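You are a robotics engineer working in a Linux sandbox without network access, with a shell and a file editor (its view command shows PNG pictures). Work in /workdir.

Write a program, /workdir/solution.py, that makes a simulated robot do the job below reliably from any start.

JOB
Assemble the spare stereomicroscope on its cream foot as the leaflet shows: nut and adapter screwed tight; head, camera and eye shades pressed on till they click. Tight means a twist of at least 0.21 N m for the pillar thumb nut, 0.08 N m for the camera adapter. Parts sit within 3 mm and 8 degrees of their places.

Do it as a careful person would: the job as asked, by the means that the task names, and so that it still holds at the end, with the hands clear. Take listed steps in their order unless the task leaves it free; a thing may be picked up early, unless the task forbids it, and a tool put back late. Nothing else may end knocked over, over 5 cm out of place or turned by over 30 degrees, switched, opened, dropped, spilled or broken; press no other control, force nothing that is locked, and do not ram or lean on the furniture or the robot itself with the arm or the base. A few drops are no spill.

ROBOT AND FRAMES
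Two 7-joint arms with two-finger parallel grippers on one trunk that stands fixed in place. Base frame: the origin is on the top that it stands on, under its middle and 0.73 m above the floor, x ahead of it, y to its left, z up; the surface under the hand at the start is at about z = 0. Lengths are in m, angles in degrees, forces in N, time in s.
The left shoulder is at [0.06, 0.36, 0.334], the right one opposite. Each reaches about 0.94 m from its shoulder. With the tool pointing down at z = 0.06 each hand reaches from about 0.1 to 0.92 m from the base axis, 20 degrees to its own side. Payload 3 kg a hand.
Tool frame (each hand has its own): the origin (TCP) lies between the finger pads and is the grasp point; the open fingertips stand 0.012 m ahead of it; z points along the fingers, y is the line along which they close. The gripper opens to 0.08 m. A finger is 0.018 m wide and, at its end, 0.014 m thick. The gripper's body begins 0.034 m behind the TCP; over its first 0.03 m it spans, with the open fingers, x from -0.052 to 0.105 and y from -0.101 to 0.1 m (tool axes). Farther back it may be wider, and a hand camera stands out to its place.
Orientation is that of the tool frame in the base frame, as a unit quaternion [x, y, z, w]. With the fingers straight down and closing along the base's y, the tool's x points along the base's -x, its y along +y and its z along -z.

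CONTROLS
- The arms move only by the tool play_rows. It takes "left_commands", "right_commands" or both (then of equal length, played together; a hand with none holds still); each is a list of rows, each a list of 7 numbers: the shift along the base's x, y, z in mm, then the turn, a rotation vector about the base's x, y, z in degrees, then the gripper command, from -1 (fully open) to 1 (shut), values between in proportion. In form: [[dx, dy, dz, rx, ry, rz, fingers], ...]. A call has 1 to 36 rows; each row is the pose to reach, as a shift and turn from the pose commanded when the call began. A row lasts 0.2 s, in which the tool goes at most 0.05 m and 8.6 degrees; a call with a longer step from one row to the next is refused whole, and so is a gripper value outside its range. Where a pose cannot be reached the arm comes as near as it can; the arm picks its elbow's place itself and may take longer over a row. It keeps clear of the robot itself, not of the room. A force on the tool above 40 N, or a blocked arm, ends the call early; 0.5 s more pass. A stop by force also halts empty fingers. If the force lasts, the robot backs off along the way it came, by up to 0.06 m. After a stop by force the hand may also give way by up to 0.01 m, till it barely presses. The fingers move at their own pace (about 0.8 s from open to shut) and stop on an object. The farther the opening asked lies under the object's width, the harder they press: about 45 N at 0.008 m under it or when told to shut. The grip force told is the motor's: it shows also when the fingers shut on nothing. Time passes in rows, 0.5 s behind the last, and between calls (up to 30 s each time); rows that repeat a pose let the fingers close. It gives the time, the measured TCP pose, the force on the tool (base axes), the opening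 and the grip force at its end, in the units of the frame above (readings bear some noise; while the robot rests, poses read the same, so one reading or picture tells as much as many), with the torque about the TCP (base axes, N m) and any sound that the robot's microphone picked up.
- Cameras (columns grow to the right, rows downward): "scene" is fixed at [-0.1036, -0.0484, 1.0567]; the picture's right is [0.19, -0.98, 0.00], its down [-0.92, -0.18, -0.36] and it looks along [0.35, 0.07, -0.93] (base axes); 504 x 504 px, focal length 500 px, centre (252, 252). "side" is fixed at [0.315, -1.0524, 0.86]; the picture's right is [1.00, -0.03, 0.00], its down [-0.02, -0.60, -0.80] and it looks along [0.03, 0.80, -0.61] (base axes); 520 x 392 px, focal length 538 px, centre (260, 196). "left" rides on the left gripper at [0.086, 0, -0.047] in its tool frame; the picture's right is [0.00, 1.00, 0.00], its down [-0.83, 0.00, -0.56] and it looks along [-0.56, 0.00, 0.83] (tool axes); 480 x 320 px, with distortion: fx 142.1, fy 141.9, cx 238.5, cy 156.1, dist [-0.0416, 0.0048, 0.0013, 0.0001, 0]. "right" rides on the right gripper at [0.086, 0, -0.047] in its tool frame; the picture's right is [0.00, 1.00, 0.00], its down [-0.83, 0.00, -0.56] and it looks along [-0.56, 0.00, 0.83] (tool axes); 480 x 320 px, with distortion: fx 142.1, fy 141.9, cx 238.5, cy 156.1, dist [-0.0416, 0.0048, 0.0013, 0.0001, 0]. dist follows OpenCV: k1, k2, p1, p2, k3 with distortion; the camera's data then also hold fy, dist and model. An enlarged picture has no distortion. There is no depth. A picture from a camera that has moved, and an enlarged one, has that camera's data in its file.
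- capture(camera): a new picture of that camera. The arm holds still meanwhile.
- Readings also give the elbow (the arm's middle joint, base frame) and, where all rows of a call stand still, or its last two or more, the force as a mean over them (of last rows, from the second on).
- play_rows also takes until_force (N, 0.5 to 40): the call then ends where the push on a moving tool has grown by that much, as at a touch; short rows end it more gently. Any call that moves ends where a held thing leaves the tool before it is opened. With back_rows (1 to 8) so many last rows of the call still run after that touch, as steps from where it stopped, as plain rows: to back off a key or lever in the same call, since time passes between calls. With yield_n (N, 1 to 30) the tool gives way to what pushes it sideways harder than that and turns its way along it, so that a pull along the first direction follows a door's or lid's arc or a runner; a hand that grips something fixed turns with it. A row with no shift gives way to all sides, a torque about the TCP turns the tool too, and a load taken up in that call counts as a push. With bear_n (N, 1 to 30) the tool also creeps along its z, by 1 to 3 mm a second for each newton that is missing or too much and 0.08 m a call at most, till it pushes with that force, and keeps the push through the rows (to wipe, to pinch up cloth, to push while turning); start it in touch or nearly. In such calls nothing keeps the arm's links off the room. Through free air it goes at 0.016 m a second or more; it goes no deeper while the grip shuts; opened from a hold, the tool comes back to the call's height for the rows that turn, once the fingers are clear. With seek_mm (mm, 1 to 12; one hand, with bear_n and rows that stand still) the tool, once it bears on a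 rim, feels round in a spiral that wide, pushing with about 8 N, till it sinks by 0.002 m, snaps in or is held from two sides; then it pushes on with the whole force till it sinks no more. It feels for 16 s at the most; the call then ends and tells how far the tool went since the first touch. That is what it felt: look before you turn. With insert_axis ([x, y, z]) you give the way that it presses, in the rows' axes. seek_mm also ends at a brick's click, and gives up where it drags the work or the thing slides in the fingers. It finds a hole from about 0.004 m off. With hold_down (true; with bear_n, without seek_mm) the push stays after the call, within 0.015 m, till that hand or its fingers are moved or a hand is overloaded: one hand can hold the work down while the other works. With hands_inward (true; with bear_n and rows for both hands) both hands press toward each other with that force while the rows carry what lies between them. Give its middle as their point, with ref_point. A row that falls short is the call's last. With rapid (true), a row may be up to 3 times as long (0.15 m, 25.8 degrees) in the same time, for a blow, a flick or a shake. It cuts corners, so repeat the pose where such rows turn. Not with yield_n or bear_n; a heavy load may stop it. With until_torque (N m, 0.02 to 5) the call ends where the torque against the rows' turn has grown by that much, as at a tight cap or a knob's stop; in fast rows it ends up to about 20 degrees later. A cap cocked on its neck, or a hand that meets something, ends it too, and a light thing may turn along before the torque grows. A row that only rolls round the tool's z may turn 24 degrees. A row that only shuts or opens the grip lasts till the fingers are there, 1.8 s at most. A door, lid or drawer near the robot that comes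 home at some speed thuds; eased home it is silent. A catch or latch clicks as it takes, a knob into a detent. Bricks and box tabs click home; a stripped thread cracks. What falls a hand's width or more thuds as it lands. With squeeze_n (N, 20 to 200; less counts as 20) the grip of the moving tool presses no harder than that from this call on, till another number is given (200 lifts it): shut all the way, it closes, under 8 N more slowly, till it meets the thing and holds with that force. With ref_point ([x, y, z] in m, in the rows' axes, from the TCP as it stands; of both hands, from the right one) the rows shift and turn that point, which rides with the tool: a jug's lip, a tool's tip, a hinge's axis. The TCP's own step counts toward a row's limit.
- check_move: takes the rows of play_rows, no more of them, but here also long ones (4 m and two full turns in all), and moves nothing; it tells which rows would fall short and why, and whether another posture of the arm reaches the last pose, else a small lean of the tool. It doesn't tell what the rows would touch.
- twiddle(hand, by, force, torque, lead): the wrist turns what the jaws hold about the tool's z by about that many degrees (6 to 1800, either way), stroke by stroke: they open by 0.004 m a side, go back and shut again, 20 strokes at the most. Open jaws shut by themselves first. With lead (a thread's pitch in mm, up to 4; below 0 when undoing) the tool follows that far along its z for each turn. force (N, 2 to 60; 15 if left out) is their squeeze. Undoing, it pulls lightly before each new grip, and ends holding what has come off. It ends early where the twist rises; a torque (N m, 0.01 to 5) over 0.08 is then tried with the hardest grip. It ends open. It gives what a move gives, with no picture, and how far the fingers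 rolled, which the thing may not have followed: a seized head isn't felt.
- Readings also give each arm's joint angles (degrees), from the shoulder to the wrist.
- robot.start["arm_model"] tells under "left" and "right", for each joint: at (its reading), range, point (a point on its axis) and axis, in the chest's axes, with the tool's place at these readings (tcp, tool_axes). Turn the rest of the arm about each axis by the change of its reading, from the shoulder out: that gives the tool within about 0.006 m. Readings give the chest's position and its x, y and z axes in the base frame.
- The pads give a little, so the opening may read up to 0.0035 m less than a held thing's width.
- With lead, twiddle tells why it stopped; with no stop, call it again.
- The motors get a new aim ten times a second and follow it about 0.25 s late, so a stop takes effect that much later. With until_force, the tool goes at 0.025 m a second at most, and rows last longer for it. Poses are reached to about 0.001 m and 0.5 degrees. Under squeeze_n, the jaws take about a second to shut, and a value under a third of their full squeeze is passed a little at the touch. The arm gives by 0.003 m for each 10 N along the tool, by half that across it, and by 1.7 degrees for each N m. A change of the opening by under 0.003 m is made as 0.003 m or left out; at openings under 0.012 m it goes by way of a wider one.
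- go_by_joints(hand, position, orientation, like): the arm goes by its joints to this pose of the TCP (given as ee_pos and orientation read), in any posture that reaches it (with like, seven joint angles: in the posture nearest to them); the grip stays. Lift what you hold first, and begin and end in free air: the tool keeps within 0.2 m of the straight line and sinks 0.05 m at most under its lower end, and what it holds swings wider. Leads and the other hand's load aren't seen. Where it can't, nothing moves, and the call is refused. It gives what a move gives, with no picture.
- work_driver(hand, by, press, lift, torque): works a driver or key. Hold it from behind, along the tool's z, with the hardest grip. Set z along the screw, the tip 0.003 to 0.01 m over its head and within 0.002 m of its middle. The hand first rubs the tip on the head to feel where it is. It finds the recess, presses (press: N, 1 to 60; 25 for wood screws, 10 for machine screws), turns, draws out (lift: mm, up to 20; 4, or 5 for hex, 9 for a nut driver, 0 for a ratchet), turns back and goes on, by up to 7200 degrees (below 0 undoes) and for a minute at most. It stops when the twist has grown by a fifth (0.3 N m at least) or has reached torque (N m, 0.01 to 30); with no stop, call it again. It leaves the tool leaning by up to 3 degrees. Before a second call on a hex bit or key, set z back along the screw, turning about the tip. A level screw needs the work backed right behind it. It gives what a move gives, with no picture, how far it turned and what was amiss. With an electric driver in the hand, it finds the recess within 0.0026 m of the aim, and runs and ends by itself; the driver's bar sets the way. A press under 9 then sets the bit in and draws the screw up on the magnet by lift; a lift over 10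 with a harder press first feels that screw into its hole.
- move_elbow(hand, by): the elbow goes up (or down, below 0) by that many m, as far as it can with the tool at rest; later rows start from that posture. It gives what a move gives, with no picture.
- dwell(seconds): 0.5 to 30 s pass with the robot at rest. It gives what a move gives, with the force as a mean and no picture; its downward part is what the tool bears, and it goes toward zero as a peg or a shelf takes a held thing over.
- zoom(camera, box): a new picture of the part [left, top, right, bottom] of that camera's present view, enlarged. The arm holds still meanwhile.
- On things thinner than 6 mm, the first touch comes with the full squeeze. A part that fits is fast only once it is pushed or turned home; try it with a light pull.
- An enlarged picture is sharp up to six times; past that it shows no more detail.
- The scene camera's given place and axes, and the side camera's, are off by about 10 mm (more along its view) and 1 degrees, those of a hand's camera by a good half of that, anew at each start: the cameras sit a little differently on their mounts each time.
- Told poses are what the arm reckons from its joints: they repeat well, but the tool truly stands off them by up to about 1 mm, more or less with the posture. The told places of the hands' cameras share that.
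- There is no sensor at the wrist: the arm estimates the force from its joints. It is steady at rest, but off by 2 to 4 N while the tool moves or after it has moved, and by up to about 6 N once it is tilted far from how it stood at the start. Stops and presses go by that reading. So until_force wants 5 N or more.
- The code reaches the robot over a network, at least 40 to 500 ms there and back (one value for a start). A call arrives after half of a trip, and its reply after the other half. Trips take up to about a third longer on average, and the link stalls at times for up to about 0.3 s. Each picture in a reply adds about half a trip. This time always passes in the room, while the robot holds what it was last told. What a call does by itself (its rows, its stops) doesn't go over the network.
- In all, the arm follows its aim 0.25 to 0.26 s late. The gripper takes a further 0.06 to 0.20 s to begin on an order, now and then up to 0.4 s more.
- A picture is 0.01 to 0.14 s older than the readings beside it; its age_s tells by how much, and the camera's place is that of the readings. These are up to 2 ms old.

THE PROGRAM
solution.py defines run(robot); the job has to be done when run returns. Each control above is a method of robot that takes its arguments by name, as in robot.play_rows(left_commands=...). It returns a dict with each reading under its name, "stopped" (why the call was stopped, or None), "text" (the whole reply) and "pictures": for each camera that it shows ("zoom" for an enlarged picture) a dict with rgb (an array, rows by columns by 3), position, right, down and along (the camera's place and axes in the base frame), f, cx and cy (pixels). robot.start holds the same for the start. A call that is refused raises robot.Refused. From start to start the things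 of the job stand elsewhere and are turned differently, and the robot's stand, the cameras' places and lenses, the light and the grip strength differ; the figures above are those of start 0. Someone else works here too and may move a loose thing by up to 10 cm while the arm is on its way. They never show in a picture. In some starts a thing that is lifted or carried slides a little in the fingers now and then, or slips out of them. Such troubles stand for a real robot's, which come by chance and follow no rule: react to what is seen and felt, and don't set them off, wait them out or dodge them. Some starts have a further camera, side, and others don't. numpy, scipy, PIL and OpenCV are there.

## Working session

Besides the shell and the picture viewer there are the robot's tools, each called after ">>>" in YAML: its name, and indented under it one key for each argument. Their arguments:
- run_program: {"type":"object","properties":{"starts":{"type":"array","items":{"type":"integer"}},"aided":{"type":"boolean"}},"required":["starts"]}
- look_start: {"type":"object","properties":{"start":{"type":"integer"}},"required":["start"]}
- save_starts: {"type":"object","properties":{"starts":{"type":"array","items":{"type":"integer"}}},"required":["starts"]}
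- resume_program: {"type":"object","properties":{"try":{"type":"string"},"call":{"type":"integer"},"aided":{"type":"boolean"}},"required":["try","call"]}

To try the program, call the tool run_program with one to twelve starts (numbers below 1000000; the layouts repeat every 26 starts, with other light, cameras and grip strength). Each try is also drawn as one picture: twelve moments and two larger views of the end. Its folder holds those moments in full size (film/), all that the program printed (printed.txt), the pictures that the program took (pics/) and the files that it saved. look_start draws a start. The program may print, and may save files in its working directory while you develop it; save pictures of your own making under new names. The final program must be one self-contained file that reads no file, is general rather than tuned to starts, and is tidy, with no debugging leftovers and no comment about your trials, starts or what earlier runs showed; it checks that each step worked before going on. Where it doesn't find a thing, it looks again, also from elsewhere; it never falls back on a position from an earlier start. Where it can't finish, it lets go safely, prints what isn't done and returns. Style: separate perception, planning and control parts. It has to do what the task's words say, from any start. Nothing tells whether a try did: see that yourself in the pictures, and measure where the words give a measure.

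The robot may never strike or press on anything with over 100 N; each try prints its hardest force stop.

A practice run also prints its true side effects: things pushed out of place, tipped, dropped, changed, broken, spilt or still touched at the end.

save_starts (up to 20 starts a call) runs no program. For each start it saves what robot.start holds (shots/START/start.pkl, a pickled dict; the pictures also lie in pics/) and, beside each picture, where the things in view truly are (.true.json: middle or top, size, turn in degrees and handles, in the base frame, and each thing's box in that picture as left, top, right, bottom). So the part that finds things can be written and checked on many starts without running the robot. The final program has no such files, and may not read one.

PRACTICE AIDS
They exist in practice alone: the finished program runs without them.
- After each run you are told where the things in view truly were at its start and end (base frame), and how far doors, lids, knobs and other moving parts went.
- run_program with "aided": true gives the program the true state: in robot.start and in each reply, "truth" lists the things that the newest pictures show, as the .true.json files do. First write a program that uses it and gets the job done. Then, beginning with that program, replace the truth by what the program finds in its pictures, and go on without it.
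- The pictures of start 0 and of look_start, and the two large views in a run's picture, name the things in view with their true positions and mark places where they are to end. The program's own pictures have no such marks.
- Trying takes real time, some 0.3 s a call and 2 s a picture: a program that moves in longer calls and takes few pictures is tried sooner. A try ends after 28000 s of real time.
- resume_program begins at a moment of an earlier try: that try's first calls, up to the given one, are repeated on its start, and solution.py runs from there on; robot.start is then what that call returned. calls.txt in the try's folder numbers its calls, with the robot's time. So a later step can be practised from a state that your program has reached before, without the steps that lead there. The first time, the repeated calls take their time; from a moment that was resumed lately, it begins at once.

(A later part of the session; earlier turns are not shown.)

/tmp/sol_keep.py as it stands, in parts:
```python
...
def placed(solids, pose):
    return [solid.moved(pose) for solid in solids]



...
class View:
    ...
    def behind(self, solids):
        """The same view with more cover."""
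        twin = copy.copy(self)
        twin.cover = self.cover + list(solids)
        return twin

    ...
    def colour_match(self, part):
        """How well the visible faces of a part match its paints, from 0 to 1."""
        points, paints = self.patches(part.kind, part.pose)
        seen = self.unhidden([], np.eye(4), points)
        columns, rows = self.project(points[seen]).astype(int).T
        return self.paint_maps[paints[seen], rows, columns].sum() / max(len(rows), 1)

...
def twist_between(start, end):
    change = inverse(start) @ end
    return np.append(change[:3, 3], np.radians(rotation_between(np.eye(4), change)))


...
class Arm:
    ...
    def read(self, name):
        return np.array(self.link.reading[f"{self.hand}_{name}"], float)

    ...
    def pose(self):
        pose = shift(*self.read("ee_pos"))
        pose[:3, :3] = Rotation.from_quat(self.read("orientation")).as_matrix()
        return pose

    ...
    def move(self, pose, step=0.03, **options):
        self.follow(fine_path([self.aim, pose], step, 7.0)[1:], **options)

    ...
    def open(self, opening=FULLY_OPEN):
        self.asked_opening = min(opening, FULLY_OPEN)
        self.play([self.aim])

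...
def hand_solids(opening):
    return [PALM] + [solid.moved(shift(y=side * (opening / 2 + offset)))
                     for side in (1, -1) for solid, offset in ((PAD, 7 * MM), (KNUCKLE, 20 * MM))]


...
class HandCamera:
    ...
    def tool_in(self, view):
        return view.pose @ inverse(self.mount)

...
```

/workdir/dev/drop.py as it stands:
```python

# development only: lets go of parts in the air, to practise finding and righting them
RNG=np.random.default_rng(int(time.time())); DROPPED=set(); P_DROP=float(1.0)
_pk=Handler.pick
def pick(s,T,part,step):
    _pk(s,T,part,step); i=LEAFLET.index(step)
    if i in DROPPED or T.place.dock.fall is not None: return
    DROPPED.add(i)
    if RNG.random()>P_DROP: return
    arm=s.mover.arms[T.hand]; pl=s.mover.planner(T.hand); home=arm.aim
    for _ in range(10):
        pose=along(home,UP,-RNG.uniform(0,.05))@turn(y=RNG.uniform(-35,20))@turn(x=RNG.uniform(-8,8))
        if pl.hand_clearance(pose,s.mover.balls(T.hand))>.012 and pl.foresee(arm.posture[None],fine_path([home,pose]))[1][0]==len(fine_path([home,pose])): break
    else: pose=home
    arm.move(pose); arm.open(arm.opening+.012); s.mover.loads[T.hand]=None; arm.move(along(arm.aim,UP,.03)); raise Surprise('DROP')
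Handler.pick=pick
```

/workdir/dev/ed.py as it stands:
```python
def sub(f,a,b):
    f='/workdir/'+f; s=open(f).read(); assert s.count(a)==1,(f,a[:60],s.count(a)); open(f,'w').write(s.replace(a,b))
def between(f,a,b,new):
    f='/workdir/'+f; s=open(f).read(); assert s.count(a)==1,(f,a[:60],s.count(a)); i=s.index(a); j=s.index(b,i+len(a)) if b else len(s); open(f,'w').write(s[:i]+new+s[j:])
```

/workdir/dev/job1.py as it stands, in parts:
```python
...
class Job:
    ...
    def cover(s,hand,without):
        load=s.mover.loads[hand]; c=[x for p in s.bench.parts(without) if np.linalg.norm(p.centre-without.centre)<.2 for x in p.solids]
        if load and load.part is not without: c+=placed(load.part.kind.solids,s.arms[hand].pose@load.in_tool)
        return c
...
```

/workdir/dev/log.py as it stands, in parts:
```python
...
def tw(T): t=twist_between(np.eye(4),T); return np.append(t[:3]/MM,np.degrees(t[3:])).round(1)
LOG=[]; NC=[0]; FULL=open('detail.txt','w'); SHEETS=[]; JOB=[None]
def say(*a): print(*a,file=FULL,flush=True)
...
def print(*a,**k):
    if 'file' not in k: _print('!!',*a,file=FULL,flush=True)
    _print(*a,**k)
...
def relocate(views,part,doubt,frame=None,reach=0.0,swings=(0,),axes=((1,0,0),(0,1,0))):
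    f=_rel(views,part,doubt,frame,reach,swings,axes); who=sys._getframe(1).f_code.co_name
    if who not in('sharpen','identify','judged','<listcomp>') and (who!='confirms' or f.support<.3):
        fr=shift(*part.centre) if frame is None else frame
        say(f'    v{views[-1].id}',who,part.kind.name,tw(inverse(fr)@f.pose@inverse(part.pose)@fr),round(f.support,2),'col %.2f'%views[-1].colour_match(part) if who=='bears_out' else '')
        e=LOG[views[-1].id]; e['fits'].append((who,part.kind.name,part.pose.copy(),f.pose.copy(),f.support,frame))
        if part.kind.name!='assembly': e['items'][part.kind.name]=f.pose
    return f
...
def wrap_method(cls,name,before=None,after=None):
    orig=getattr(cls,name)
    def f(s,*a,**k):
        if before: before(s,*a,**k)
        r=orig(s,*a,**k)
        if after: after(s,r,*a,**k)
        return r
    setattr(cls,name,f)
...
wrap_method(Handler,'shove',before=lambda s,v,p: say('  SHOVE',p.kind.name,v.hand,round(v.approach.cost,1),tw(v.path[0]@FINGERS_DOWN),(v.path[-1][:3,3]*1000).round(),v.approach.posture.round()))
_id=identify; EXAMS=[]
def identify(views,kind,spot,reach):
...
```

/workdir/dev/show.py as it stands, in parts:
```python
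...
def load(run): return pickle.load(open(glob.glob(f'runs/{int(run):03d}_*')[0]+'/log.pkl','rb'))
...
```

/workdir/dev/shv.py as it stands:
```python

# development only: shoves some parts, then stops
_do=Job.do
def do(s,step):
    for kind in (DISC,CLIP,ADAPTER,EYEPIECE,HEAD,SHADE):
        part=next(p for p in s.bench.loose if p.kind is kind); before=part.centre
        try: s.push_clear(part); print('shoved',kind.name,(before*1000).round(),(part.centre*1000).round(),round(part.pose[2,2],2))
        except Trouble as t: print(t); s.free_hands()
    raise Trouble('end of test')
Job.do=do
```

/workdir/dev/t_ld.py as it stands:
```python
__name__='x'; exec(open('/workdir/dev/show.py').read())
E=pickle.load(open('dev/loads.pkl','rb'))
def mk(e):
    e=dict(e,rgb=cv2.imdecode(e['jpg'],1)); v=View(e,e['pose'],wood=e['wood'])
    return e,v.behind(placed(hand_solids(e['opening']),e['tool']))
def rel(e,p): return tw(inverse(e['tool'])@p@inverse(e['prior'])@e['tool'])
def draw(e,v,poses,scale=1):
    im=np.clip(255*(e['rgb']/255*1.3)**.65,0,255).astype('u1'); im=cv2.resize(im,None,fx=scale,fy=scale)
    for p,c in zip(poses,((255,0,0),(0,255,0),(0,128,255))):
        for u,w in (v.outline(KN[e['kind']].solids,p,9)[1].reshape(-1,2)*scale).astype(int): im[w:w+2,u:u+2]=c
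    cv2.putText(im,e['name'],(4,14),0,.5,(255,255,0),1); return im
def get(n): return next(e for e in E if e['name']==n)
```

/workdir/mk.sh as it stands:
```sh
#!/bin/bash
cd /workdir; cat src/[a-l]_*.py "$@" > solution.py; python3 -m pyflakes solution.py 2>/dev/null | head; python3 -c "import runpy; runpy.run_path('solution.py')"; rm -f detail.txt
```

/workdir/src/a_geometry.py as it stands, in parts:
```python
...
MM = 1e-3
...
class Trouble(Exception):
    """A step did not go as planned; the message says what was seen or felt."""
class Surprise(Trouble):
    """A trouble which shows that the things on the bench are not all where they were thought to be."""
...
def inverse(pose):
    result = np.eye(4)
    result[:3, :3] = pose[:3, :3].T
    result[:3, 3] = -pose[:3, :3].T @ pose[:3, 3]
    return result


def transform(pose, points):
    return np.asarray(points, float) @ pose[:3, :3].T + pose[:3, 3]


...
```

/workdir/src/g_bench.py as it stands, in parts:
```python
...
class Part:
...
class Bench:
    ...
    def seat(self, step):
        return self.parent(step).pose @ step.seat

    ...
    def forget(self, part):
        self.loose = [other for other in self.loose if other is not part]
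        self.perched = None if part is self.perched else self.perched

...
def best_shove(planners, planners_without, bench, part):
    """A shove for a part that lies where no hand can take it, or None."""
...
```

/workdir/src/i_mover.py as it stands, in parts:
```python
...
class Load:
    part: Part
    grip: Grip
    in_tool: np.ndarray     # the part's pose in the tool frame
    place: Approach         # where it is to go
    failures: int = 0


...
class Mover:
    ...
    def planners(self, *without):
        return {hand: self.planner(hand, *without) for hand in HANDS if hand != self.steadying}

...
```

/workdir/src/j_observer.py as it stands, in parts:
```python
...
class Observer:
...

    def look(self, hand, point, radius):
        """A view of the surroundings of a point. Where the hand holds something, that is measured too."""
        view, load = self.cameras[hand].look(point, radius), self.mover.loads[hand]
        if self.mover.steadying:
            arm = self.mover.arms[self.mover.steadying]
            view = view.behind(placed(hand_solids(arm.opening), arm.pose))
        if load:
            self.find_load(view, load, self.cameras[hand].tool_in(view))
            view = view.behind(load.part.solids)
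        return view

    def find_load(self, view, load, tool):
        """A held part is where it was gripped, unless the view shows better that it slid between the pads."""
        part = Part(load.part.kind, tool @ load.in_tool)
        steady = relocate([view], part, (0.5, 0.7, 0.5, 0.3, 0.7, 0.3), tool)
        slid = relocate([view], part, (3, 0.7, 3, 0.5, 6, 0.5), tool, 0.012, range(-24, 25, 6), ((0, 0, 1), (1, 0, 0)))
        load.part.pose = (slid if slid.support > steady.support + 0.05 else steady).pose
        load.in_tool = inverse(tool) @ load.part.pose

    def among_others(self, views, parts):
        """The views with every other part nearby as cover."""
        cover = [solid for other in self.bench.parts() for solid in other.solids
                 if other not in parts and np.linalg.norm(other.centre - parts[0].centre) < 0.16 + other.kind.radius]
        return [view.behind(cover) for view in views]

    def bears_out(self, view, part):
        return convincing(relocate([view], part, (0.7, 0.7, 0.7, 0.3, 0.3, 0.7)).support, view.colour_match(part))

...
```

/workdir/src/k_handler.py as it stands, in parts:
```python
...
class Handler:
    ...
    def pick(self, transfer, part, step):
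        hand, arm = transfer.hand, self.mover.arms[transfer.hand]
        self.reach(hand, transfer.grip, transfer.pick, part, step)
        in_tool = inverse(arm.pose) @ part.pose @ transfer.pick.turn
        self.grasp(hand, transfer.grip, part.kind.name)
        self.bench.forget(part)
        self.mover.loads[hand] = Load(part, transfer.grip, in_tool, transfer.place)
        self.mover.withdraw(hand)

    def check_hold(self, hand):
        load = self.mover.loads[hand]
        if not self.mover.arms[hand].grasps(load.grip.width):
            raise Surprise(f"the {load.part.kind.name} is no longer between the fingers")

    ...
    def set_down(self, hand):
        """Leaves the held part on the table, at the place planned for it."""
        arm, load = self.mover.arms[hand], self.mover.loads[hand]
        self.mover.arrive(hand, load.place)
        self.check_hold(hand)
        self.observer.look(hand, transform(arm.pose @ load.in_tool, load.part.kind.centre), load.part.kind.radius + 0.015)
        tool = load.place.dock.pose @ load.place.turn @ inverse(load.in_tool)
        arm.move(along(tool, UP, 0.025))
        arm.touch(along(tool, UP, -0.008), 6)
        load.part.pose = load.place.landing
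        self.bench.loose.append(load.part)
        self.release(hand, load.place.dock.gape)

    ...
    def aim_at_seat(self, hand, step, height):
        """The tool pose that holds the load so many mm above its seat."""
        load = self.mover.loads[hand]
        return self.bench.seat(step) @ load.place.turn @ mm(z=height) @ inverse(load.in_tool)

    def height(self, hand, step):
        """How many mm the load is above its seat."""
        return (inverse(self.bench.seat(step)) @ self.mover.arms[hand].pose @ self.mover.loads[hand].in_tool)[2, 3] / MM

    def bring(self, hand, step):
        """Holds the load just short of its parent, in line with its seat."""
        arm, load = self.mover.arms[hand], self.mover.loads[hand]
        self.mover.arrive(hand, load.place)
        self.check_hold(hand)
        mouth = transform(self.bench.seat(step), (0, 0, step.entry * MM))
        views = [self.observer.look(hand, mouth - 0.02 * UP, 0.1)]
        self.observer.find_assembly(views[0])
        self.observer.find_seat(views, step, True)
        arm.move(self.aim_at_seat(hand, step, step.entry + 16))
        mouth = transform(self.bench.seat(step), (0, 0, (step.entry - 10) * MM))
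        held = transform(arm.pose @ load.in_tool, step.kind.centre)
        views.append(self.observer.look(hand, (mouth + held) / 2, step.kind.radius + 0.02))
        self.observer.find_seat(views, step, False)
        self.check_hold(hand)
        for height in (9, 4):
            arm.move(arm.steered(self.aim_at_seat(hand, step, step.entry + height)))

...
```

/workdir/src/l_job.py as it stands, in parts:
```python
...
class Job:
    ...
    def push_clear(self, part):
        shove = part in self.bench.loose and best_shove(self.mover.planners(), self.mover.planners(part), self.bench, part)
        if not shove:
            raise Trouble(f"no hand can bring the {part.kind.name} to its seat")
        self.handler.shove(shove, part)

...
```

```bash
cd /workdir && export OMP_NUM_THREADS=1 OPENBLAS_NUM_THREADS=1 && cat > dev/t_y.py <<'E'
exec(open('dev/t_ld.py').read())
R=dict(pickle.load(open('/tmp/ld0.pkl','rb'))+pickle.load(open('/tmp/ld1.pkl','rb'))); n=0
for i in sorted(R):
    e=E[i]; F=R[i]
    m=[s+.6*c-(0 if j==0 else .03)-.012*np.hypot(t[0],t[2])-.003*abs(t[4]) for j,(p,s,c,t,_) in enumerate(F)]; b=int(np.argmax(m))
    t=F[b][3]
    if np.hypot(t[0],t[2])>2.4 and b>0: print(e['name'],e['kind'][:10],'pick',b,' | '.join(f'{s:.2f} {t[0]:.1f},{t[2]:.1f},{t[4]:.0f} [{mm_-m[b]:.2f}]' for (p,s,c,t,_),mm_ in zip(F,m)))
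E
python3 dev/t_y.py | cut -c1-200
```

```text
036_start2 v27 stage clip pick 2 0.13 -0.0,-0.0,0 [-0.39] | 0.16 -0.4,0.7,-2 [-0.39] | 0.67 -0.0,6.5,1 [0.00] | 0.64 -1.2,7.4,2 [-0.05]
036_start2 v28 stage clip pick 2 0.41 -1.0,7.2,2 [-0.07] | 0.14 -0.7,0.5,-2 [-0.27] | 0.48 0.8,5.7,2 [0.00] | 0.49 -0.1,6.5,2 [-0.02]
036_start3 v47 pillar thu pick 2 0.12 -0.0,-0.1,0 [-0.18] | 0.17 -0.3,-0.1,-4 [-0.17] | 0.37 -3.8,1.5,5 [0.00] | 0.09 -11.9,10.8,23 [-0.48]
040_start4 v94 focus arm pick 2 0.25 -0.0,0.1,-0 [-0.17] | 0.36 -0.6,1.4,-2 [-0.05] | 0.40 -1.8,2.9,-4 [0.00] | 0.40 -1.9,3.0,-4 [-0.00]
040_start4 v112 focus arm pick 3 0.25 0.1,-0.0,0 [-0.07] | 0.27 0.3,-0.1,0 [-0.08] | 0.36 3.2,-0.8,-5 [-0.00] | 0.36 3.2,-0.7,-5 [0.00]
040_start4 v113 focus arm pick 2 0.28 3.5,-0.1,-4 [-0.15] | 0.24 1.2,-0.5,0 [-0.22] | 0.44 3.5,1.1,-5 [0.00] | 0.44 3.5,1.1,-5 [-0.00]
040_start4 v191 focus whee pick 1 0.45 -2.3,1.1,-1 [-0.07] | 0.56 -2.2,1.1,0 [0.00] | 0.56 -2.3,1.2,0 [-0.00] | 0.56 -2.3,1.2,0 [-0.00]
040_start4 v203 light ring pick 2 0.45 -0.8,-0.4,-0 [-0.03] | 0.51 -2.1,1.0,0 [-0.00] | 0.51 -2.2,1.1,0 [0.00] | 0.50 -2.2,1.2,0 [-0.01]
040_start4 v246 camera ada pick 2 0.19 -0.1,-0.1,0 [-0.23] | 0.23 -1.1,0.5,1 [-0.21] | 0.46 -0.3,3.0,4 [0.00] | 0.37 -0.2,2.6,6 [-0.09]
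041_start3 v47 pillar thu pick 2 0.32 0.4,0.6,-0 [-0.07] | 0.42 0.8,0.5,-1 [-0.00] | 0.46 3.2,-1.4,-3 [0.00] | 0.26 3.7,11.1,-22 [-0.46]
041_start6 v42 focus arm pick 2 0.30 0.0,0.2,-0 [-0.00] | 0.33 -0.4,1.0,0 [-0.01] | 0.41 2.8,-2.0,-0 [0.00] | 0.40 2.8,-2.0,-0 [-0.01]
042_start11 v55 pillar thu pick 2 0.34 0.0,0.0,-0 [-0.00] | 0.34 0.5,-0.3,-0 [-0.04] | 0.41 2.3,-1.8,-2 [0.00] | 0.22 5.6,8.1,-21 [-0.43]
042_start12 v77 light ring pick 1 0.44 -0.0,-0.3,0 [-0.01] | 0.50 1.2,-2.1,-1 [0.00] | 0.51 1.3,-2.2,-1 [-0.01] | 0.51 1.3,-2.2,-1 [-0.01]
042_start7 v57 focus arm pick 1 0.13 0.4,0.2,0 [-0.27] | 0.47 0.3,2.9,5 [0.00] | 0.43 0.2,3.8,6 [-0.04] | 0.17 -4.6,11.8,18 [-0.55]
042_start7 v80 light ring pick 3 0.23 -0.2,-0.3,0 [-0.28] | 0.30 -0.1,-0.0,2 [-0.22] | 0.51 0.8,4.4,-1 [-0.00] | 0.51 0.7,4.5,-1 [0.00]
042_start7 v81 light ring pick 3 0.40 0.6,4.6,-1 [-0.09] | 0.24 0.7,-0.9,1 [-0.33] | 0.51 -0.2,6.1,0 [-0.00] | 0.52 -0.3,6.1,0 [0.00]
042_start8 v92 camera ada pick 1 0.36 0.1,0.3,0 [-0.29] | 0.72 2.5,-0.0,-2 [0.00] | 0.68 2.8,-0.3,-2 [-0.04] | 0.68 2.7,-0.2,-2 [-0.05]
045_start26 v75 zoom ring pick 2 0.11 0.2,0.1,-0 [-0.39] | 0.18 0.8,0.1,-1 [-0.37] | 0.55 0.3,5.2,-0 [0.00] | 0.55 0.4,5.2,-0 [-0.00]
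045_start28 v32 stage clip pick 2 0.56 0.2,0.3,0 [-0.08] | 0.66 -1.1,1.6,1 [-0.03] | 0.70 -1.8,2.2,1 [0.00] | 0.69 -1.8,2.1,1 [-0.01]
045_start28 v47 focus arm pick 2 0.33 -0.4,-0.3,-0 [-0.07] | 0.38 -0.5,-0.4,-1 [-0.05] | 0.44 0.1,-2.5,1 [0.00] | 0.44 0.1,-2.5,1 [0.00]
045_start30 v27 stage clip pick 3 0.25 -0.0,-0.1,-0 [-0.30] | 0.30 0.6,-0.2,-2 [-0.28] | 0.45 -0.5,6.2,4 [-0.13] | 0.59 -2.6,7.6,-0 [0.00]
045_start30 v74 light ring pick 2 0.26 0.2,0.1,0 [-0.24] | 0.28 0.7,-0.6,-0 [-0.26] | 0.49 1.2,3.7,-2 [0.00] | 0.49 1.1,3.7,-2 [-0.00]
045_start30 v75 light ring pick 2 0.39 1.0,4.1,-1 [-0.04] | 0.25 -0.6,0.5,2 [-0.23] | 0.46 0.2,5.3,-0 [0.00] | 0.46 0.2,5.3,-0 [-0.00]
045_start30 v89 binocular  pick 3 0.17 0.0,0.0,0 [-0.34] | 0.16 0.0,-0.4,0 [-0.39] | 0.47 0.5,5.5,-2 [-0.07] | 0.54 0.4,6.1,-1 [0.00]
045_start35 v37 stage clip pick 2 0.48 -0.2,-0.3,-0 [-0.07] | 0.57 -0.9,0.7,-4 [-0.05] | 0.65 -3.8,2.8,-4 [0.00] | 0.65 -3.5,3.3,-12 [-0.04]
045_start36 v42 focus arm pick 3 0.29 0.1,0.1,-0 [-0.06] | 0.38 0.7,-1.2,-1 [-0.01] | 0.43 2.8,-2.3,-0 [-0.00] | 0.43 2.8,-2.3,-0 [0.00]
047_start29 v35 stage clip pick 2 0.29 -0.0,-0.0,-0 [-0.32] | 0.22 0.2,0.2,-3 [-0.44] | 0.65 -2.5,7.1,-2 [0.00] | 0.66 -3.9,8.3,-6 [-0.01]
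047_start29 v36 stage clip pick 2 0.59 -4.0,8.3,-6 [-0.02] | 0.30 -1.8,1.9,-5 [-0.33] | 0.59 -1.7,6.4,1 [0.00] | 0.57 -2.5,7.0,-0 [-0.04]
047_start29 v40 stage clip pick 3 0.24 0.0,0.0,-0 [-0.31] | 0.45 -1.6,2.9,2 [-0.13] | 0.59 -0.2,2.8,-4 [-0.00] | 0.59 -0.1,2.7,-3 [0.00]
047_start31 v90 camera ada pick 1 0.64 -0.0,0.1,-0 [-0.04] | 0.74 2.4,-0.9,-1 [0.00] | 0.74 1.5,0.7,6 [-0.03] | 0.75 1.5,0.7,6 [-0.02]
047_start32 v40 stop colla pick 3 0.22 0.0,-0.0,0 [-0.28] | 0.22 0.6,0.2,2 [-0.32] | 0.59 1.2,4.7,-0 [-0.00] | 0.59 1.2,4.7,-0 [0.00]
047_start32 v45 focus arm pick 2 0.16 -0.1,-0.0,-0 [-0.19] | 0.26 1.4,-3.2,-2 [-0.21] | 0.41 1.4,3.5,1 [0.00] | 0.41 1.4,3.6,1 [-0.00]
```

```bash
cd /workdir && export OMP_NUM_THREADS=1 OPENBLAS_NUM_THREADS=1 && cat > dev/t_x.py <<'E'
exec(open('dev/ed.py').read())
between('src/j_observer.py','    def look(self, hand, point, radius):','    def among_others','''    def look(self, hand, point, radius):
        """A view of the surroundings of a point, with the hands and what they hold as cover."""
        view, load = self.cameras[hand].look(point, radius), self.mover.loads[hand]
        if self.mover.steadying:
            arm = self.mover.arms[self.mover.steadying]
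            view = view.behind(placed(hand_solids(arm.opening), arm.pose))
        return view.behind(placed(load.part.kind.solids, self.cameras[hand].tool_in(view) @ load.in_tool) if load else ())

    def find_load(self, hand):
        """Looks at a held part. It is where it was last seen, unless the view shows better that it has slid between
        the pads. A long slide has to show more plainly than a short one."""
        camera, load = self.cameras[hand], self.mover.loads[hand]
        kind = load.part.kind
        view = camera.look(transform(camera.arm.pose @ load.in_tool, kind.centre), kind.radius + 0.012)
        tool = camera.tool_in(view)

        def merit(fit):
            length, angle = np.linalg.norm(twist_between(tool, fit.pose @ inverse(load.as_gripped)).reshape(2, 3), axis=1)
            return fit.support + 0.6 * view.colour_match(Part(kind, fit.pose)) - 12 * length - 0.17 * angle

        steady = relocate([view], Part(kind, tool @ load.in_tool), (0.5, 0.7, 0.5, 0.3, 0.7, 0.3), tool)
        slid = max((relocate([view], Part(kind, tool @ load.as_gripped), (3, 0.7, 3, 0.5, 6, 0.5), tool, reach,
                             range(-swing, swing + 1, 6), ((0, 0, 1), (1, 0, 0)))
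                    for reach, swing in ((0, 0), (0.005, 6), (0.012, 24))), key=merit)
        load.in_tool = inverse(tool) @ (slid if merit(slid) > merit(steady) + 0.03 else steady).pose

''')
sub('src/i_mover.py','''    in_tool: np.ndarray     # the part's pose in the tool frame
''','''    as_gripped: np.ndarray  # the part's pose in the tool frame when it was taken
    in_tool: np.ndarray     # and when it was last seen
''')
sub('src/k_handler.py','Load(part, transfer.grip, in_tool, transfer.place)','Load(part, transfer.grip, in_tool, in_tool, transfer.place)')
sub('src/k_handler.py','''        self.observer.look(hand, transform(arm.pose @ load.in_tool, load.part.kind.centre), load.part.kind.radius + 0.015)
''','''        self.observer.find_load(hand)
''')
sub('src/k_handler.py','''        self.check_hold(hand)
        mouth = transform(self.bench.seat(step), (0, 0, step.entry * MM))
''','''        self.check_hold(hand)
        self.observer.find_load(hand)
        mouth = transform(self.bench.seat(step), (0, 0, step.entry * MM))
''')
sub('src/k_handler.py','''        arm.move(self.aim_at_seat(hand, step, step.entry + 16))
''','''        arm.move(self.aim_at_seat(hand, step, step.entry + 16))
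        self.observer.find_load(hand)
''')
sub('src/k_handler.py','''            self.check_hold(hand)
            if self.height(hand, step) < enough:
''','''            self.check_hold(hand)
            if step.action == "screw" and self.height(hand, step) < step.stop - 4:
                raise Trouble(f"the {step.kind.name} has gone down beside its thread")
            if self.height(hand, step) < enough:
''')
sub('src/l_job.py','''        shove = part in self.bench.loose and best_shove(self.mover.planners(), self.mover.planners(part), self.bench, part)
        if not shove:
            raise Trouble(f"no hand can bring the {part.kind.name} to its seat")
''','''        """Shoves a part to where it can be taken. One that is out of reach for that too is looked for anew."""
        if part is self.bench.perched:
            raise Trouble(f"no hand can take the {part.kind.name} on its seat")
        shove = best_shove(self.mover.planners(), self.mover.planners(part), self.bench, part)
        if not shove:
            self.bench.forget(part)
            raise Surprise(f"no hand can bring the {part.kind.name} to its seat")
''')
sub('dev/log.py',"if who not in('sharpen',","if who=='<genexpr>': who='find_load'\n    if who not in('sharpen',")
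sub('dev/log.py',"_id=identify;","""def loadlog(s,r,h):
    load=s.mover.loads[h]; arm=s.mover.arms[h]; k=load.part.kind; c=transform(arm.pose@load.in_tool,k.centre); LOG[-1]['items'][k.name]=s.cameras[h].tool_in(type('V',(),dict(pose=LOG[-1]['pose'])))@load.in_tool
    T=[t for t in (TRUTH[0] or []) if k.name in t.get('name','')]; err=''
    if T: err=min(((np.array(t.get('middle'))-c)@arm.pose[:3,:3]*1000 for t in T),key=np.linalg.norm).round(1)
    say('  LOAD',len(LOG)-1,k.name,tw(load.in_tool@inverse(load.as_gripped)),'truth-est',err)
wrap_method(Observer,'find_load',after=loadlog); TRUTH=[None]
_id=identify;""")
sub('dev/log.py',"    std=(","    TRUTH[0]=r.get('truth') or TRUTH[0]\n    std=(")
E
python3 dev/t_x.py && grep -n "load.part.pose\|load\.part\.solids\|load.part.centre" src/*.py; python3 - <<'E'
import json,glob
f=sorted(glob.glob('/workdir/shots/1/pics/*.true.json'))[0]; d=json.load(open(f)); print(type(d), str(d)[:500])
E
grep -n "look\|find_load\|Load(" dev/sim.py dev/mock.py dev/drop.py | cut -c1-200
```

```text
src/k_handler.py:73:        load.part.pose = load.place.landing
<class 'dict'> {'time_s': 0.0, 'things': [{'name': 'microscope foot', 'centre': [0.378, -0.018, 0.076], 'size': [0.144, 0.174, 0.152], 'yaw': -89.0, 'tilt': 0, 'foot_top_z': [0.0, 0.152], 'box': [173, -13, 256, 42]}, {'name': 'stage disc', 'centre': [0.135, 0.245, 0.005], 'size': [0.055, 0.055, 0.01], 'yaw': -140.0, 'tilt': 0, 'foot_top_z': [0.0, 0.01]}, {'name': 'stage clip', 'centre': [0.249, 0.254, 0.009], 'size': [0.044, 0.017, 0.018], 'yaw': 64.0, 'tilt': 0, 'foot_top_z': [0.0, 0.018]}, {'name': 'stage cl
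dev/sim.py:25:Observer.look=lambda *a:None
```

```bash
cd /workdir && grep -n "truth" dev/drop.py dev/shv.py dev/exp*.py dev/job1.py | head -5 | cut -c1-220; sed -i "s/t.get('middle')/t['centre']/; s/TRUTH\[0\]=r.get('truth') or TRUTH\[0\]/TRUTH[0]=(lambda t: t.get('things') if isinstance(t,dict) else t)(r.get('truth')) or TRUTH[0]/" dev/log.py; sed -i 's/^Observer.look=lambda \*a:None/Observer.look=Observer.find_load=lambda *a:None/' dev/sim.py; ./mk.sh dev/log.py
```

```text
dev/exp_survey.py:13:    ft=[t for t in r['truth']+robot.start['truth'] if t['name']=='microscope foot'][0]
dev/job1.py:15:    std=('head pan, tilt','arm_model','stopped','text','t','pictures','truth','halt')
dev/job1.py:136:    NC[0]+=1; r=robot.capture(camera='scene'); print('   truth',[(t['name'][:12],t['centre'],t['yaw'],t['size']) for t in r['truth'] if any(n in t['name'] for n in names)])
```

>>> run_program:
  starts: [32,30,29]
  aided: true

```text
start 32: the program ran to its end; ended at 1827 s after 940 calls; force stops 0; side effects: none; picture: runs/048_start32/film.png
truly, at the start (base frame, m): microscope foot middle [0.343, 0.055, 0.076], turned -96.0 degrees; stage disc middle [0.131, 0.139, 0.005], turned -67.0 degrees; stage clip middle [0.22, 0.148, 0.009], turned -84.0 degrees; stage clip middle [0.305, 0.184, 0.009], turned 146.0 degrees; stop collar middle [0.18, 0.015, 0.012], turned -139.0 degrees; focus arm middle [0.378, 0.328, 0.024], turned 107.0 degrees; blue focus wheel middle [0.052, 0.193, 0.01], turned 38.0 degrees; blue focus wheel middle [0.222, 0.383, 0.01], turned 38.0 degrees; yellow-banded light ring middle [0.164, -0.089, 0.018], turned 16.0 degrees; zoom objective middle [0.175, -0.256, 0.044], turned 10.0 degrees; ribbed zoom ring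 middle [0.504, -0.403, 0.01], turned 85.0 degrees; eyepiece middle [0.234, -0.167, 0.025], turned -35.0 degrees; eyepiece middle [0.406, -0.093, 0.025], turned 119.0 degrees; pillar thumb nut middle [0.429, 0.236, 0.01], turned 99.0 degrees; binocular head middle [0.332, -0.099, 0.035], turned -87.0 degrees; camera adapter middle [0.052, -0.108, 0.015], turned 44.0 degrees
truly, at the end (base frame, m): microscope foot middle [0.343, 0.055, 0.076], turned -96.0 degrees; stage disc middle [0.315, 0.058, 0.021], turned -147.0 degrees; stage clip middle [0.32, 0.021, 0.029], turned 85.0 degrees; stop collar middle [0.4, 0.049, 0.078], turned -96.0 degrees; focus arm middle [0.352, 0.055, 0.114], turned -96.0 degrees; blue focus wheel middle [0.403, 0.081, 0.116], turned -6.0 degrees; blue focus wheel middle [0.396, 0.017, 0.116], turned 174.0 degrees; yellow-banded light ring middle [0.316, 0.058, 0.12], turned -36.0 degrees; zoom objective middle [0.315, 0.058, 0.138], turned 52.0 degrees; ribbed zoom ring middle [0.315, 0.058, 0.158], turned 52.0 degrees; eyepiece middle [0.279, 0.031, 0.236], turned -126.0 degrees; eyepiece middle [0.285, 0.091, 0.236], turned -27.0 degrees; pillar thumb nut middle [0.4, 0.049, 0.147], turned -20.0 degrees; binocular head middle [0.309, 0.058, 0.203], turned -96.0 degrees; camera adapter middle [0.328, 0.056, 0.229], turned 145.0 degrees; red camera module middle [0.328, 0.056, 0.258], turned -113.0 degrees
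stage disc: the stage disc is not where it was
stage clip: the right arm was held up: stopped in row 4 (right hand): the held thing left the tool; the commanded pose is now the measured one
eyepiece: the right arm was held up: stopped in row 7 (right hand): the held thing left the tool; the commanded pose is now the measured one
The microscope is assembled.
calls 940 t 1826.5 cpu 205

start 30: the program ran to its end; ended at 2066 s after 829 calls; force stops 0; side effects: none; picture: runs/048_start30/film.png
truly, at the start (base frame, m): microscope foot middle [0.269, -0.023, 0.076], turned 97.0 degrees; stage disc middle [0.27, 0.142, 0.005], turned -82.0 degrees; stage clip middle [0.256, 0.215, 0.009], turned 165.0 degrees; stage clip middle [0.459, 0.098, 0.009], turned 35.0 degrees; stop collar middle [0.363, 0.211, 0.012], turned -17.0 degrees; focus arm middle [0.058, 0.146, 0.024], turned -131.0 degrees; blue focus wheel middle [0.431, -0.009, 0.01], turned 135.0 degrees; blue focus wheel middle [0.305, 0.348, 0.01], turned 147.0 degrees; yellow-banded light ring middle [0.405, -0.394, 0.018], turned -143.0 degrees; zoom objective middle [0.155, -0.168, 0.044], turned -35.0 degrees; ribbed zoom ring middle [0.192, -0.408, 0.01], turned -173.0 degrees; eyepiece middle [0.414, -0.288, 0.025], turned -59.0 degrees; eyepiece middle [0.138, -0.254, 0.025], turned -62.0 degrees; pillar thumb nut middle [0.118, 0.033, 0.01], turned 168.0 degrees; binocular head middle [0.303, -0.26, 0.035], turned -101.0 degrees; camera adapter middle [0.42, -0.08, 0.015], turned -56.0 degrees
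truly, at the end (base frame, m): microscope foot middle [0.269, -0.023, 0.076], turned 97.0 degrees; stage disc middle [0.296, -0.02, 0.021], turned -74.0 degrees; stage clip middle [0.283, 0.015, 0.029], turned -82.0 degrees; stage clip middle [0.293, -0.057, 0.029], turned 97.0 degrees; stop collar middle [0.213, -0.03, 0.078], turned -83.0 degrees; focus arm middle [0.261, -0.025, 0.114], turned 97.0 degrees; blue focus wheel middle [0.209, 0.001, 0.116], turned -173.0 degrees; blue focus wheel middle [0.217, -0.063, 0.116], turned -173.0 degrees; yellow-banded light ring middle [0.297, -0.021, 0.12], turned -14.0 degrees; zoom objective middle [0.297, -0.021, 0.138], turned -58.0 degrees; ribbed zoom ring middle [0.297, -0.021, 0.158], turned -106.0 degrees; eyepiece middle [0.326, 0.014, 0.236], turned 155.0 degrees; eyepiece middle [0.334, -0.046, 0.236], turned -174.0 degrees; pillar thumb nut middle [0.213, -0.031, 0.147], turned 126.0 degrees; binocular head middle [0.304, -0.02, 0.203], turned 98.0 degrees; camera adapter middle [0.284, -0.022, 0.229], turned -6.0 degrees
stop collar: the right arm was held up: stopped in row 3 (right hand): the held thing left the tool; the commanded pose is now the measured one
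camera adapter: the camera adapter turns without getting tight
The microscope is assembled.
calls 829 t 2065.5 cpu 133

start 29: the program ran to its end; ended at 2279 s after 995 calls; force stops 0; side effects: none; picture: runs/048_start29/film.png
truly, at the start (base frame, m): microscope foot middle [0.338, 0.072, 0.076], turned -96.0 degrees; stage disc middle [0.153, 0.177, 0.005], turned 172.0 degrees; stage clip middle [0.25, 0.277, 0.009], turned 164.0 degrees; stage clip middle [0.333, 0.486, 0.009], turned 72.0 degrees; stop collar middle [0.276, 0.356, 0.012], turned 174.0 degrees; focus arm middle [0.413, 0.225, 0.024], turned -88.0 degrees; blue focus wheel middle [0.168, 0.298, 0.01], turned -144.0 degrees; blue focus wheel middle [0.437, 0.342, 0.01], turned 140.0 degrees; yellow-banded light ring middle [0.183, 0.0, 0.018], turned -165.0 degrees; zoom objective middle [0.161, -0.235, 0.044], turned -169.0 degrees; ribbed zoom ring middle [0.524, -0.397, 0.01], turned -57.0 degrees; eyepiece middle [0.35, -0.234, 0.025], turned 89.0 degrees; eyepiece middle [0.269, -0.241, 0.025], turned 13.0 degrees; pillar thumb nut middle [0.348, 0.341, 0.01], turned 31.0 degrees; binocular head middle [0.249, -0.114, 0.035], turned 92.0 degrees; camera adapter middle [0.454, -0.14, 0.015], turned 37.0 degrees
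truly, at the end (base frame, m): microscope foot middle [0.339, 0.072, 0.076], turned -95.0 degrees; stage disc middle [0.312, 0.075, 0.021], turned -13.0 degrees; stage clip middle [0.316, 0.038, 0.029], turned 85.0 degrees; stage clip middle [0.323, 0.11, 0.029], turned -95.0 degrees; stop collar middle [0.395, 0.066, 0.078], turned -95.0 degrees; focus arm middle [0.347, 0.071, 0.114], turned -95.0 degrees; blue focus wheel middle [0.398, 0.099, 0.116], turned 175.0 degrees; blue focus wheel middle [0.393, 0.035, 0.116], turned 175.0 degrees; yellow-banded light ring middle [0.311, 0.074, 0.12], turned 171.0 degrees; zoom objective middle [0.311, 0.075, 0.138], turned -145.0 degrees; ribbed zoom ring middle [0.311, 0.075, 0.158], turned -89.0 degrees; eyepiece middle [0.275, 0.048, 0.236], turned -65.0 degrees; eyepiece middle [0.281, 0.108, 0.236], turned 15.0 degrees; pillar thumb nut middle [0.395, 0.067, 0.147], turned -89.0 degrees; binocular head middle [0.305, 0.075, 0.203], turned -96.0 degrees; camera adapter middle [0.324, 0.073, 0.229], turned -171.0 degrees
light ring: the left arm was held up: stopped in row 7 (left hand): the held thing left the tool; the commanded pose is now the measured one
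light ring: the light ring is not to be seen on its seat
binocular head: the left arm was held up: stopped in row 21 (left hand): the held thing left the tool; the commanded pose is now the measured one
eyepiece: the eyepiece sits 5 mm high and 0 degrees off
The microscope is assembled.
calls 995 t 2278.4 cpu 435
```

```bash
cd /workdir; ls runs | tail -8; cat dev/s.sh; cat dev/d.sh; wc -l src/*.py; grep -h "LOAD" runs/048_start*/detail.txt | head -40
```

```text
047_start29
047_start31
047_start32
047_start34
047_start56
048_start29
048_start30
048_start32
#!/bin/bash
# s.sh run : short digest of a run's log
for f in /workdir/runs/$(printf %03d $1)_start*/detail.txt; do echo $f; awk '/^== step/{s=$3} {print s":"$0}' $f | grep -a ":!!\|^:cal.*False\|follow True\|HEAD OFF\|set down\|seek\|EXAM\|FORCE\|ROUTE.*False\|would meet" | grep -av "calls \|# .*play_rows *{'the" | sed -E 's/ +/ /g; s/the commanded pose is now the measured one//; s/was held up: stopped in row . \((left|right) hand\)//' | cut -c1-${W:-110}; 
awk '/^== step/{s=$3} /bears_out/{n=NF; if($(n-2)<0.35||$n<0.3) printf "[%s %s %s %s] ",s,$1,$(n-2),$n} END{print ""}' $f; done
#!/bin/bash
# d.sh run start firststep laststep [exclude regex]
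f=/workdir/runs/$(printf %03d $1)_start$2/detail.txt; awk -v a="$3" -v b="$4" '/^== step/{s=$3} s>=a && s<=b' $f | grep -v "^      # [0-9]* [a-z_]*  {'stops so far[^}]*}$" | grep -v "${5:-NOTHING}" | sed -E 's/ +/ /g' | cut -c1-${W:-150}
   102 src/a_geometry.py
   131 src/b_solids.py
   205 src/b_xkit.py
   304 src/c_vision.py
   155 src/c_wsurvey.py
    90 src/d_kinematics.py
   313 src/e_planning.py
   133 src/f_control.py
   322 src/g_bench.py
   123 src/h_eyes.py
   105 src/i_mover.py
   303 src/j_observer.py
   191 src/k_handler.py
   272 src/l_job.py
  2749 total
  LOAD 22 stage disc [ 0.2  0.6  0.4 -0.   0.  -0. ] truth-est [-0.  -0.5 -0.6]
  LOAD 24 stage disc [ 0.3  0.5  0.4  0.  -0.1  0. ] truth-est [ 0.  -0.2 -0.7]
  LOAD 29 stage clip [-0.8 -0.5  2.4  0.1 -2.1 -0.1] truth-est [-0.1  0.  -0.1]
  LOAD 31 stage clip [-0.7 -0.3  2.3  0.  -2.1 -0. ] truth-est [-0.   1.  -0.5]
  LOAD 36 stage clip [ 0.5  0.2  0.6 -0.   0.   0. ] truth-est [ 0.   0.2 -0.8]
  LOAD 38 stage clip [ 0.6  0.2  0.6  0.  -0.   0. ] truth-est [ 0.8  0.4 -0.1]
  LOAD 43 stop collar [ 0.2 -0.2  0.4  0.1  0.2 -0. ] truth-est [-0.2  0.  -0.8]
  LOAD 45 stop collar [ 0.2 -0.2  0.4  0.   0.3 -0.1] truth-est [ 0.1 -0.7 -0.5]
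  LOAD 50 focus arm [-0.5  0.1  0.3  0.   0.1  0. ] truth-est [-1.  -0.6  0.1]
  LOAD 52 focus arm [-0.5  0.1  0.3 -0.   0.1  0. ] truth-est [-1.  -1.2  0.2]
  LOAD 57 pillar thumb nut [ 0.3 -0.2  0.2  0.   0.1 -0. ] truth-est [-0.1 -0.3 -0.7]
  LOAD 59 pillar thumb nut [ 0.4 -0.2  0.1 -0.   0.2 -0. ] truth-est [ 0.3 -0.2 -1. ]
  LOAD 67 focus wheel [-0.2  0.  -0.2  0.   0.5  0. ] truth-est [-0.1  0.4 -0.6]
  LOAD 69 focus wheel [-0.2  0.  -0.2  0.   0.6  0. ] truth-est [ 0.1  1.  -1.6]
  LOAD 74 focus wheel [ 0.1  0.3  0.2 -0.  -0.1  0. ] truth-est [ 0.7 -0.3 -1.7]
  LOAD 77 focus wheel [0.4 0.6 0.6 0.  0.2 0. ] truth-est [ 0.  -0.6 -0. ]
  LOAD 79 focus wheel [0.7 0.6 0.4 0.  0.4 0. ] truth-est [-0.1 -0.3  0.4]
  LOAD 99 light ring [-0.4  0.5 -0.7 -0.1 -0.3  0. ] truth-est [-0.8  0.3  0.4]
  LOAD 101 light ring [-0.4  0.5 -0.8 -0.2 -0.4  0.1] truth-est [ 0.  -0.4  0.7]
  LOAD 106 zoom objective [-0.5 -0.1 -0.5  0.  -0.2  0. ] truth-est [ 0.  -0.2 -0.9]
  LOAD 108 zoom objective [-0.5 -0.1 -0.4  0.  -0.3  0. ] truth-est [ 0.2 -0.2 -1.2]
  LOAD 113 zoom ring [ 0.1  0.1  0.2  0.  -0.1  0. ] truth-est [-0.2 -0.1  0.1]
  LOAD 115 zoom ring [ 0.1  0.   0.2 -0.  -0.1  0. ] truth-est [ 0.2 -0.5 -1.1]
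  LOAD 135 binocular head [ 0.1 -0.  -0.3 -0.  -0.   0. ] truth-est [-0.2 -0.6 -0.3]
  LOAD 137 binocular head [ 0.3  0.  -0.3 -0.1 -0.2  0. ] truth-est [ 0.2 -0.6 -0.6]
  LOAD 141 camera adapter [ 0.9  0.2  0.8 -0.   0.3  0. ] truth-est [-0.5  1.  -0.8]
  LOAD 143 camera adapter [ 0.9  0.5  0.8 -0.1  0.3  0.1] truth-est [-0.4  1.1 -0.7]
  LOAD 151 camera [ 0.1 -0.2  0.   0.   0.3  0. ] truth-est [-77.3  -1.1  60.6]
  LOAD 153 camera [ 0.1 -0.2 -0.   0.1  0.4  0.1] truth-est [-41.1  -1.1  34.7]
  LOAD 157 eyepiece [ 0.2  0.1  0.5 -0.  -0.2 -0. ] truth-est [-0.8 -1.2 -0.3]
  LOAD 159 eyepiece [ 0.2  0.2  0.4 -0.  -0.3 -0.1] truth-est [-1.1 -0.5 -0.7]
  LOAD 164 eyepiece [ 0.3  0.6  0.3 -0.  -0.2  0. ] truth-est [-0.4  0.4  0.8]
  LOAD 166 eyepiece [ 0.7  1.4  0.9 -0.1  0.   0. ] truth-est [-0.2 -0.1  0.3]
  LOAD 171 eyepiece [-0.1  0.2  0.4 -0.1 -0.3 -0. ] truth-est [-0.4 -0.6 -1.1]
  LOAD 173 eyepiece [-0.2  0.2  0.5 -0.2 -0.2 -0.1] truth-est [-0.3 -0.1 -0.6]
  LOAD 178 eye shade [ 0.2  0.9 -0.2 -0.1  0.1  0. ] truth-est 
  LOAD 180 eye shade [ 0.3  0.9 -0.3 -0.1  0.2  0. ] truth-est 
  LOAD 184 eye shade [ 0.3  0.2  0.1  0.1 -0.4  0. ] truth-est 
  LOAD 186 eye shade [ 0.4  0.2  0.1  0.1 -0.4  0. ] truth-est 
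  LOAD 22 stage disc [-1.1  0.1 -0.1 -0.2 -0.1 -0. ] truth-est [ 0.4 -0.5 -1.3]
```

```bash
cd /workdir; W=170 dev/s.sh 48; ls runs/048_start32 runs/048_start32/film; cat runs/048_start32/printed.txt | head -30
```

```text
/workdir/runs/048_start29/detail.txt
7: set down right [480. 340. 0. 0. 0. 0.]
8:!! light ring: the left arm : the held thing left the tool; 
8:!! light ring: the light ring is not to be seen on its seat
8: EXAM light ring [94, 95, 96] up [ 0. -0. 1.] [182. 34. 17.]
11:!! binocular head: the left arm was held up: stopped in row 21 (left hand): the held thing left the tool; 
11: EXAM binocular head [124, 125, 126] up [-0. -0. 1.] [ 461. -334. 35.]
11: EXAM eyepiece [127, 128, 129] up [ 1. 0. -0.01] [ 359. -409. 14.]
11: EXAM eyepiece [130, 131, 132] up [ 1. -0. -0.01] [ 296. -352. 14.]
14: seek 827 [ 1.7 3.6 -1.1 -0.1 0.4 0.6] [-1.5 -1.3 7.5]
15:!! eyepiece: the eyepiece sits 5 mm high and 0 degrees off
17:HEAD OFFSET [0.6 1.8 0. 0. 0. 5.8]
17:HEAD OFFSET [-0.3 0.2 0. 0. 0. -0.1]
17:!! The microscope is assembled.
[8 v84 0.6 0.26] [8 v89 0.16 0.62] 
/workdir/runs/048_start30/detail.txt
3:!! stop collar: the right arm : the held thing left the tool; 
3: EXAM stop collar [47, 48, 49] up [-0. -0. 1.] [350. 197. 12.]
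12: set down left [440.5 160. 14.1 0. -90. 0. ]
12:!! camera adapter: the camera adapter turns without getting tight
17:HEAD OFFSET [-2.3 1.2 0. 0. 0. 0.3]
17:HEAD OFFSET [-0.9 0.2 0. 0. 0. -0. ]
17:!! The microscope is assembled.

/workdir/runs/048_start32/detail.txt
0:!! stage disc: the stage disc is not where it was
0: EXAM stage disc [26, 27] up [-0. 0. 1.] [142. 204. 4.]
2:!! stage clip: the right arm : the held thing left the tool; 
2: EXAM stage clip [49, 50, 51] up [-0. 0. 1.] [220. 151. 9.]
11: set down left [400. 247.7 0. 0. 0. 0. ]
12: EXAM camera adapter [127, 128, 129] up [ 1. 0. -0.] [ 72. -121. 14.]
15:!! eyepiece: the right arm : the held thing left the tool; 
15: EXAM eyepiece [159, 160, 161] up [ 1. 0. -0.01] [438. -75. 14.]
15: seek 821 [ 1.3 -0.8 3.6 -0.2 0.1 -1.2] [-3.3 2.4 5.7]
17:HEAD OFFSET [-0.6 2.1 0. 0. 0. -3.1]
17:HEAD OFFSET [-0.2 0.5 0. 0. 0. 0.1]
17:!! The microscope is assembled.
[0 v21 0.02 0.03] [2 v44 0.08 0.98] [15 v168 0.31 0.75] 
runs/048_start32:
calls.txt
detail.txt
exams.pkl
film
film.png
log.pkl
pics
printed.txt
solution.py
state.pkl

runs/048_start32/film:
00_0s.png
01_49s.png
02_86s.png
03_165s.png
04_235s.png
05_370s.png
06_541s.png
07_863s.png
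08_1010s.png
09_1242s.png
10_1489s.png
11_1827s.png
stage disc: the stage disc is not where it was
stage clip: the right arm was held up: stopped in row 4 (right hand): the held thing left the tool; the commanded pose is now the measured one
eyepiece: the right arm was held up: stopped in row 7 (right hand): the held thing left the tool; the commanded pose is now the measured one
The microscope is assembled.
calls 940 t 1826.5 cpu 205
```

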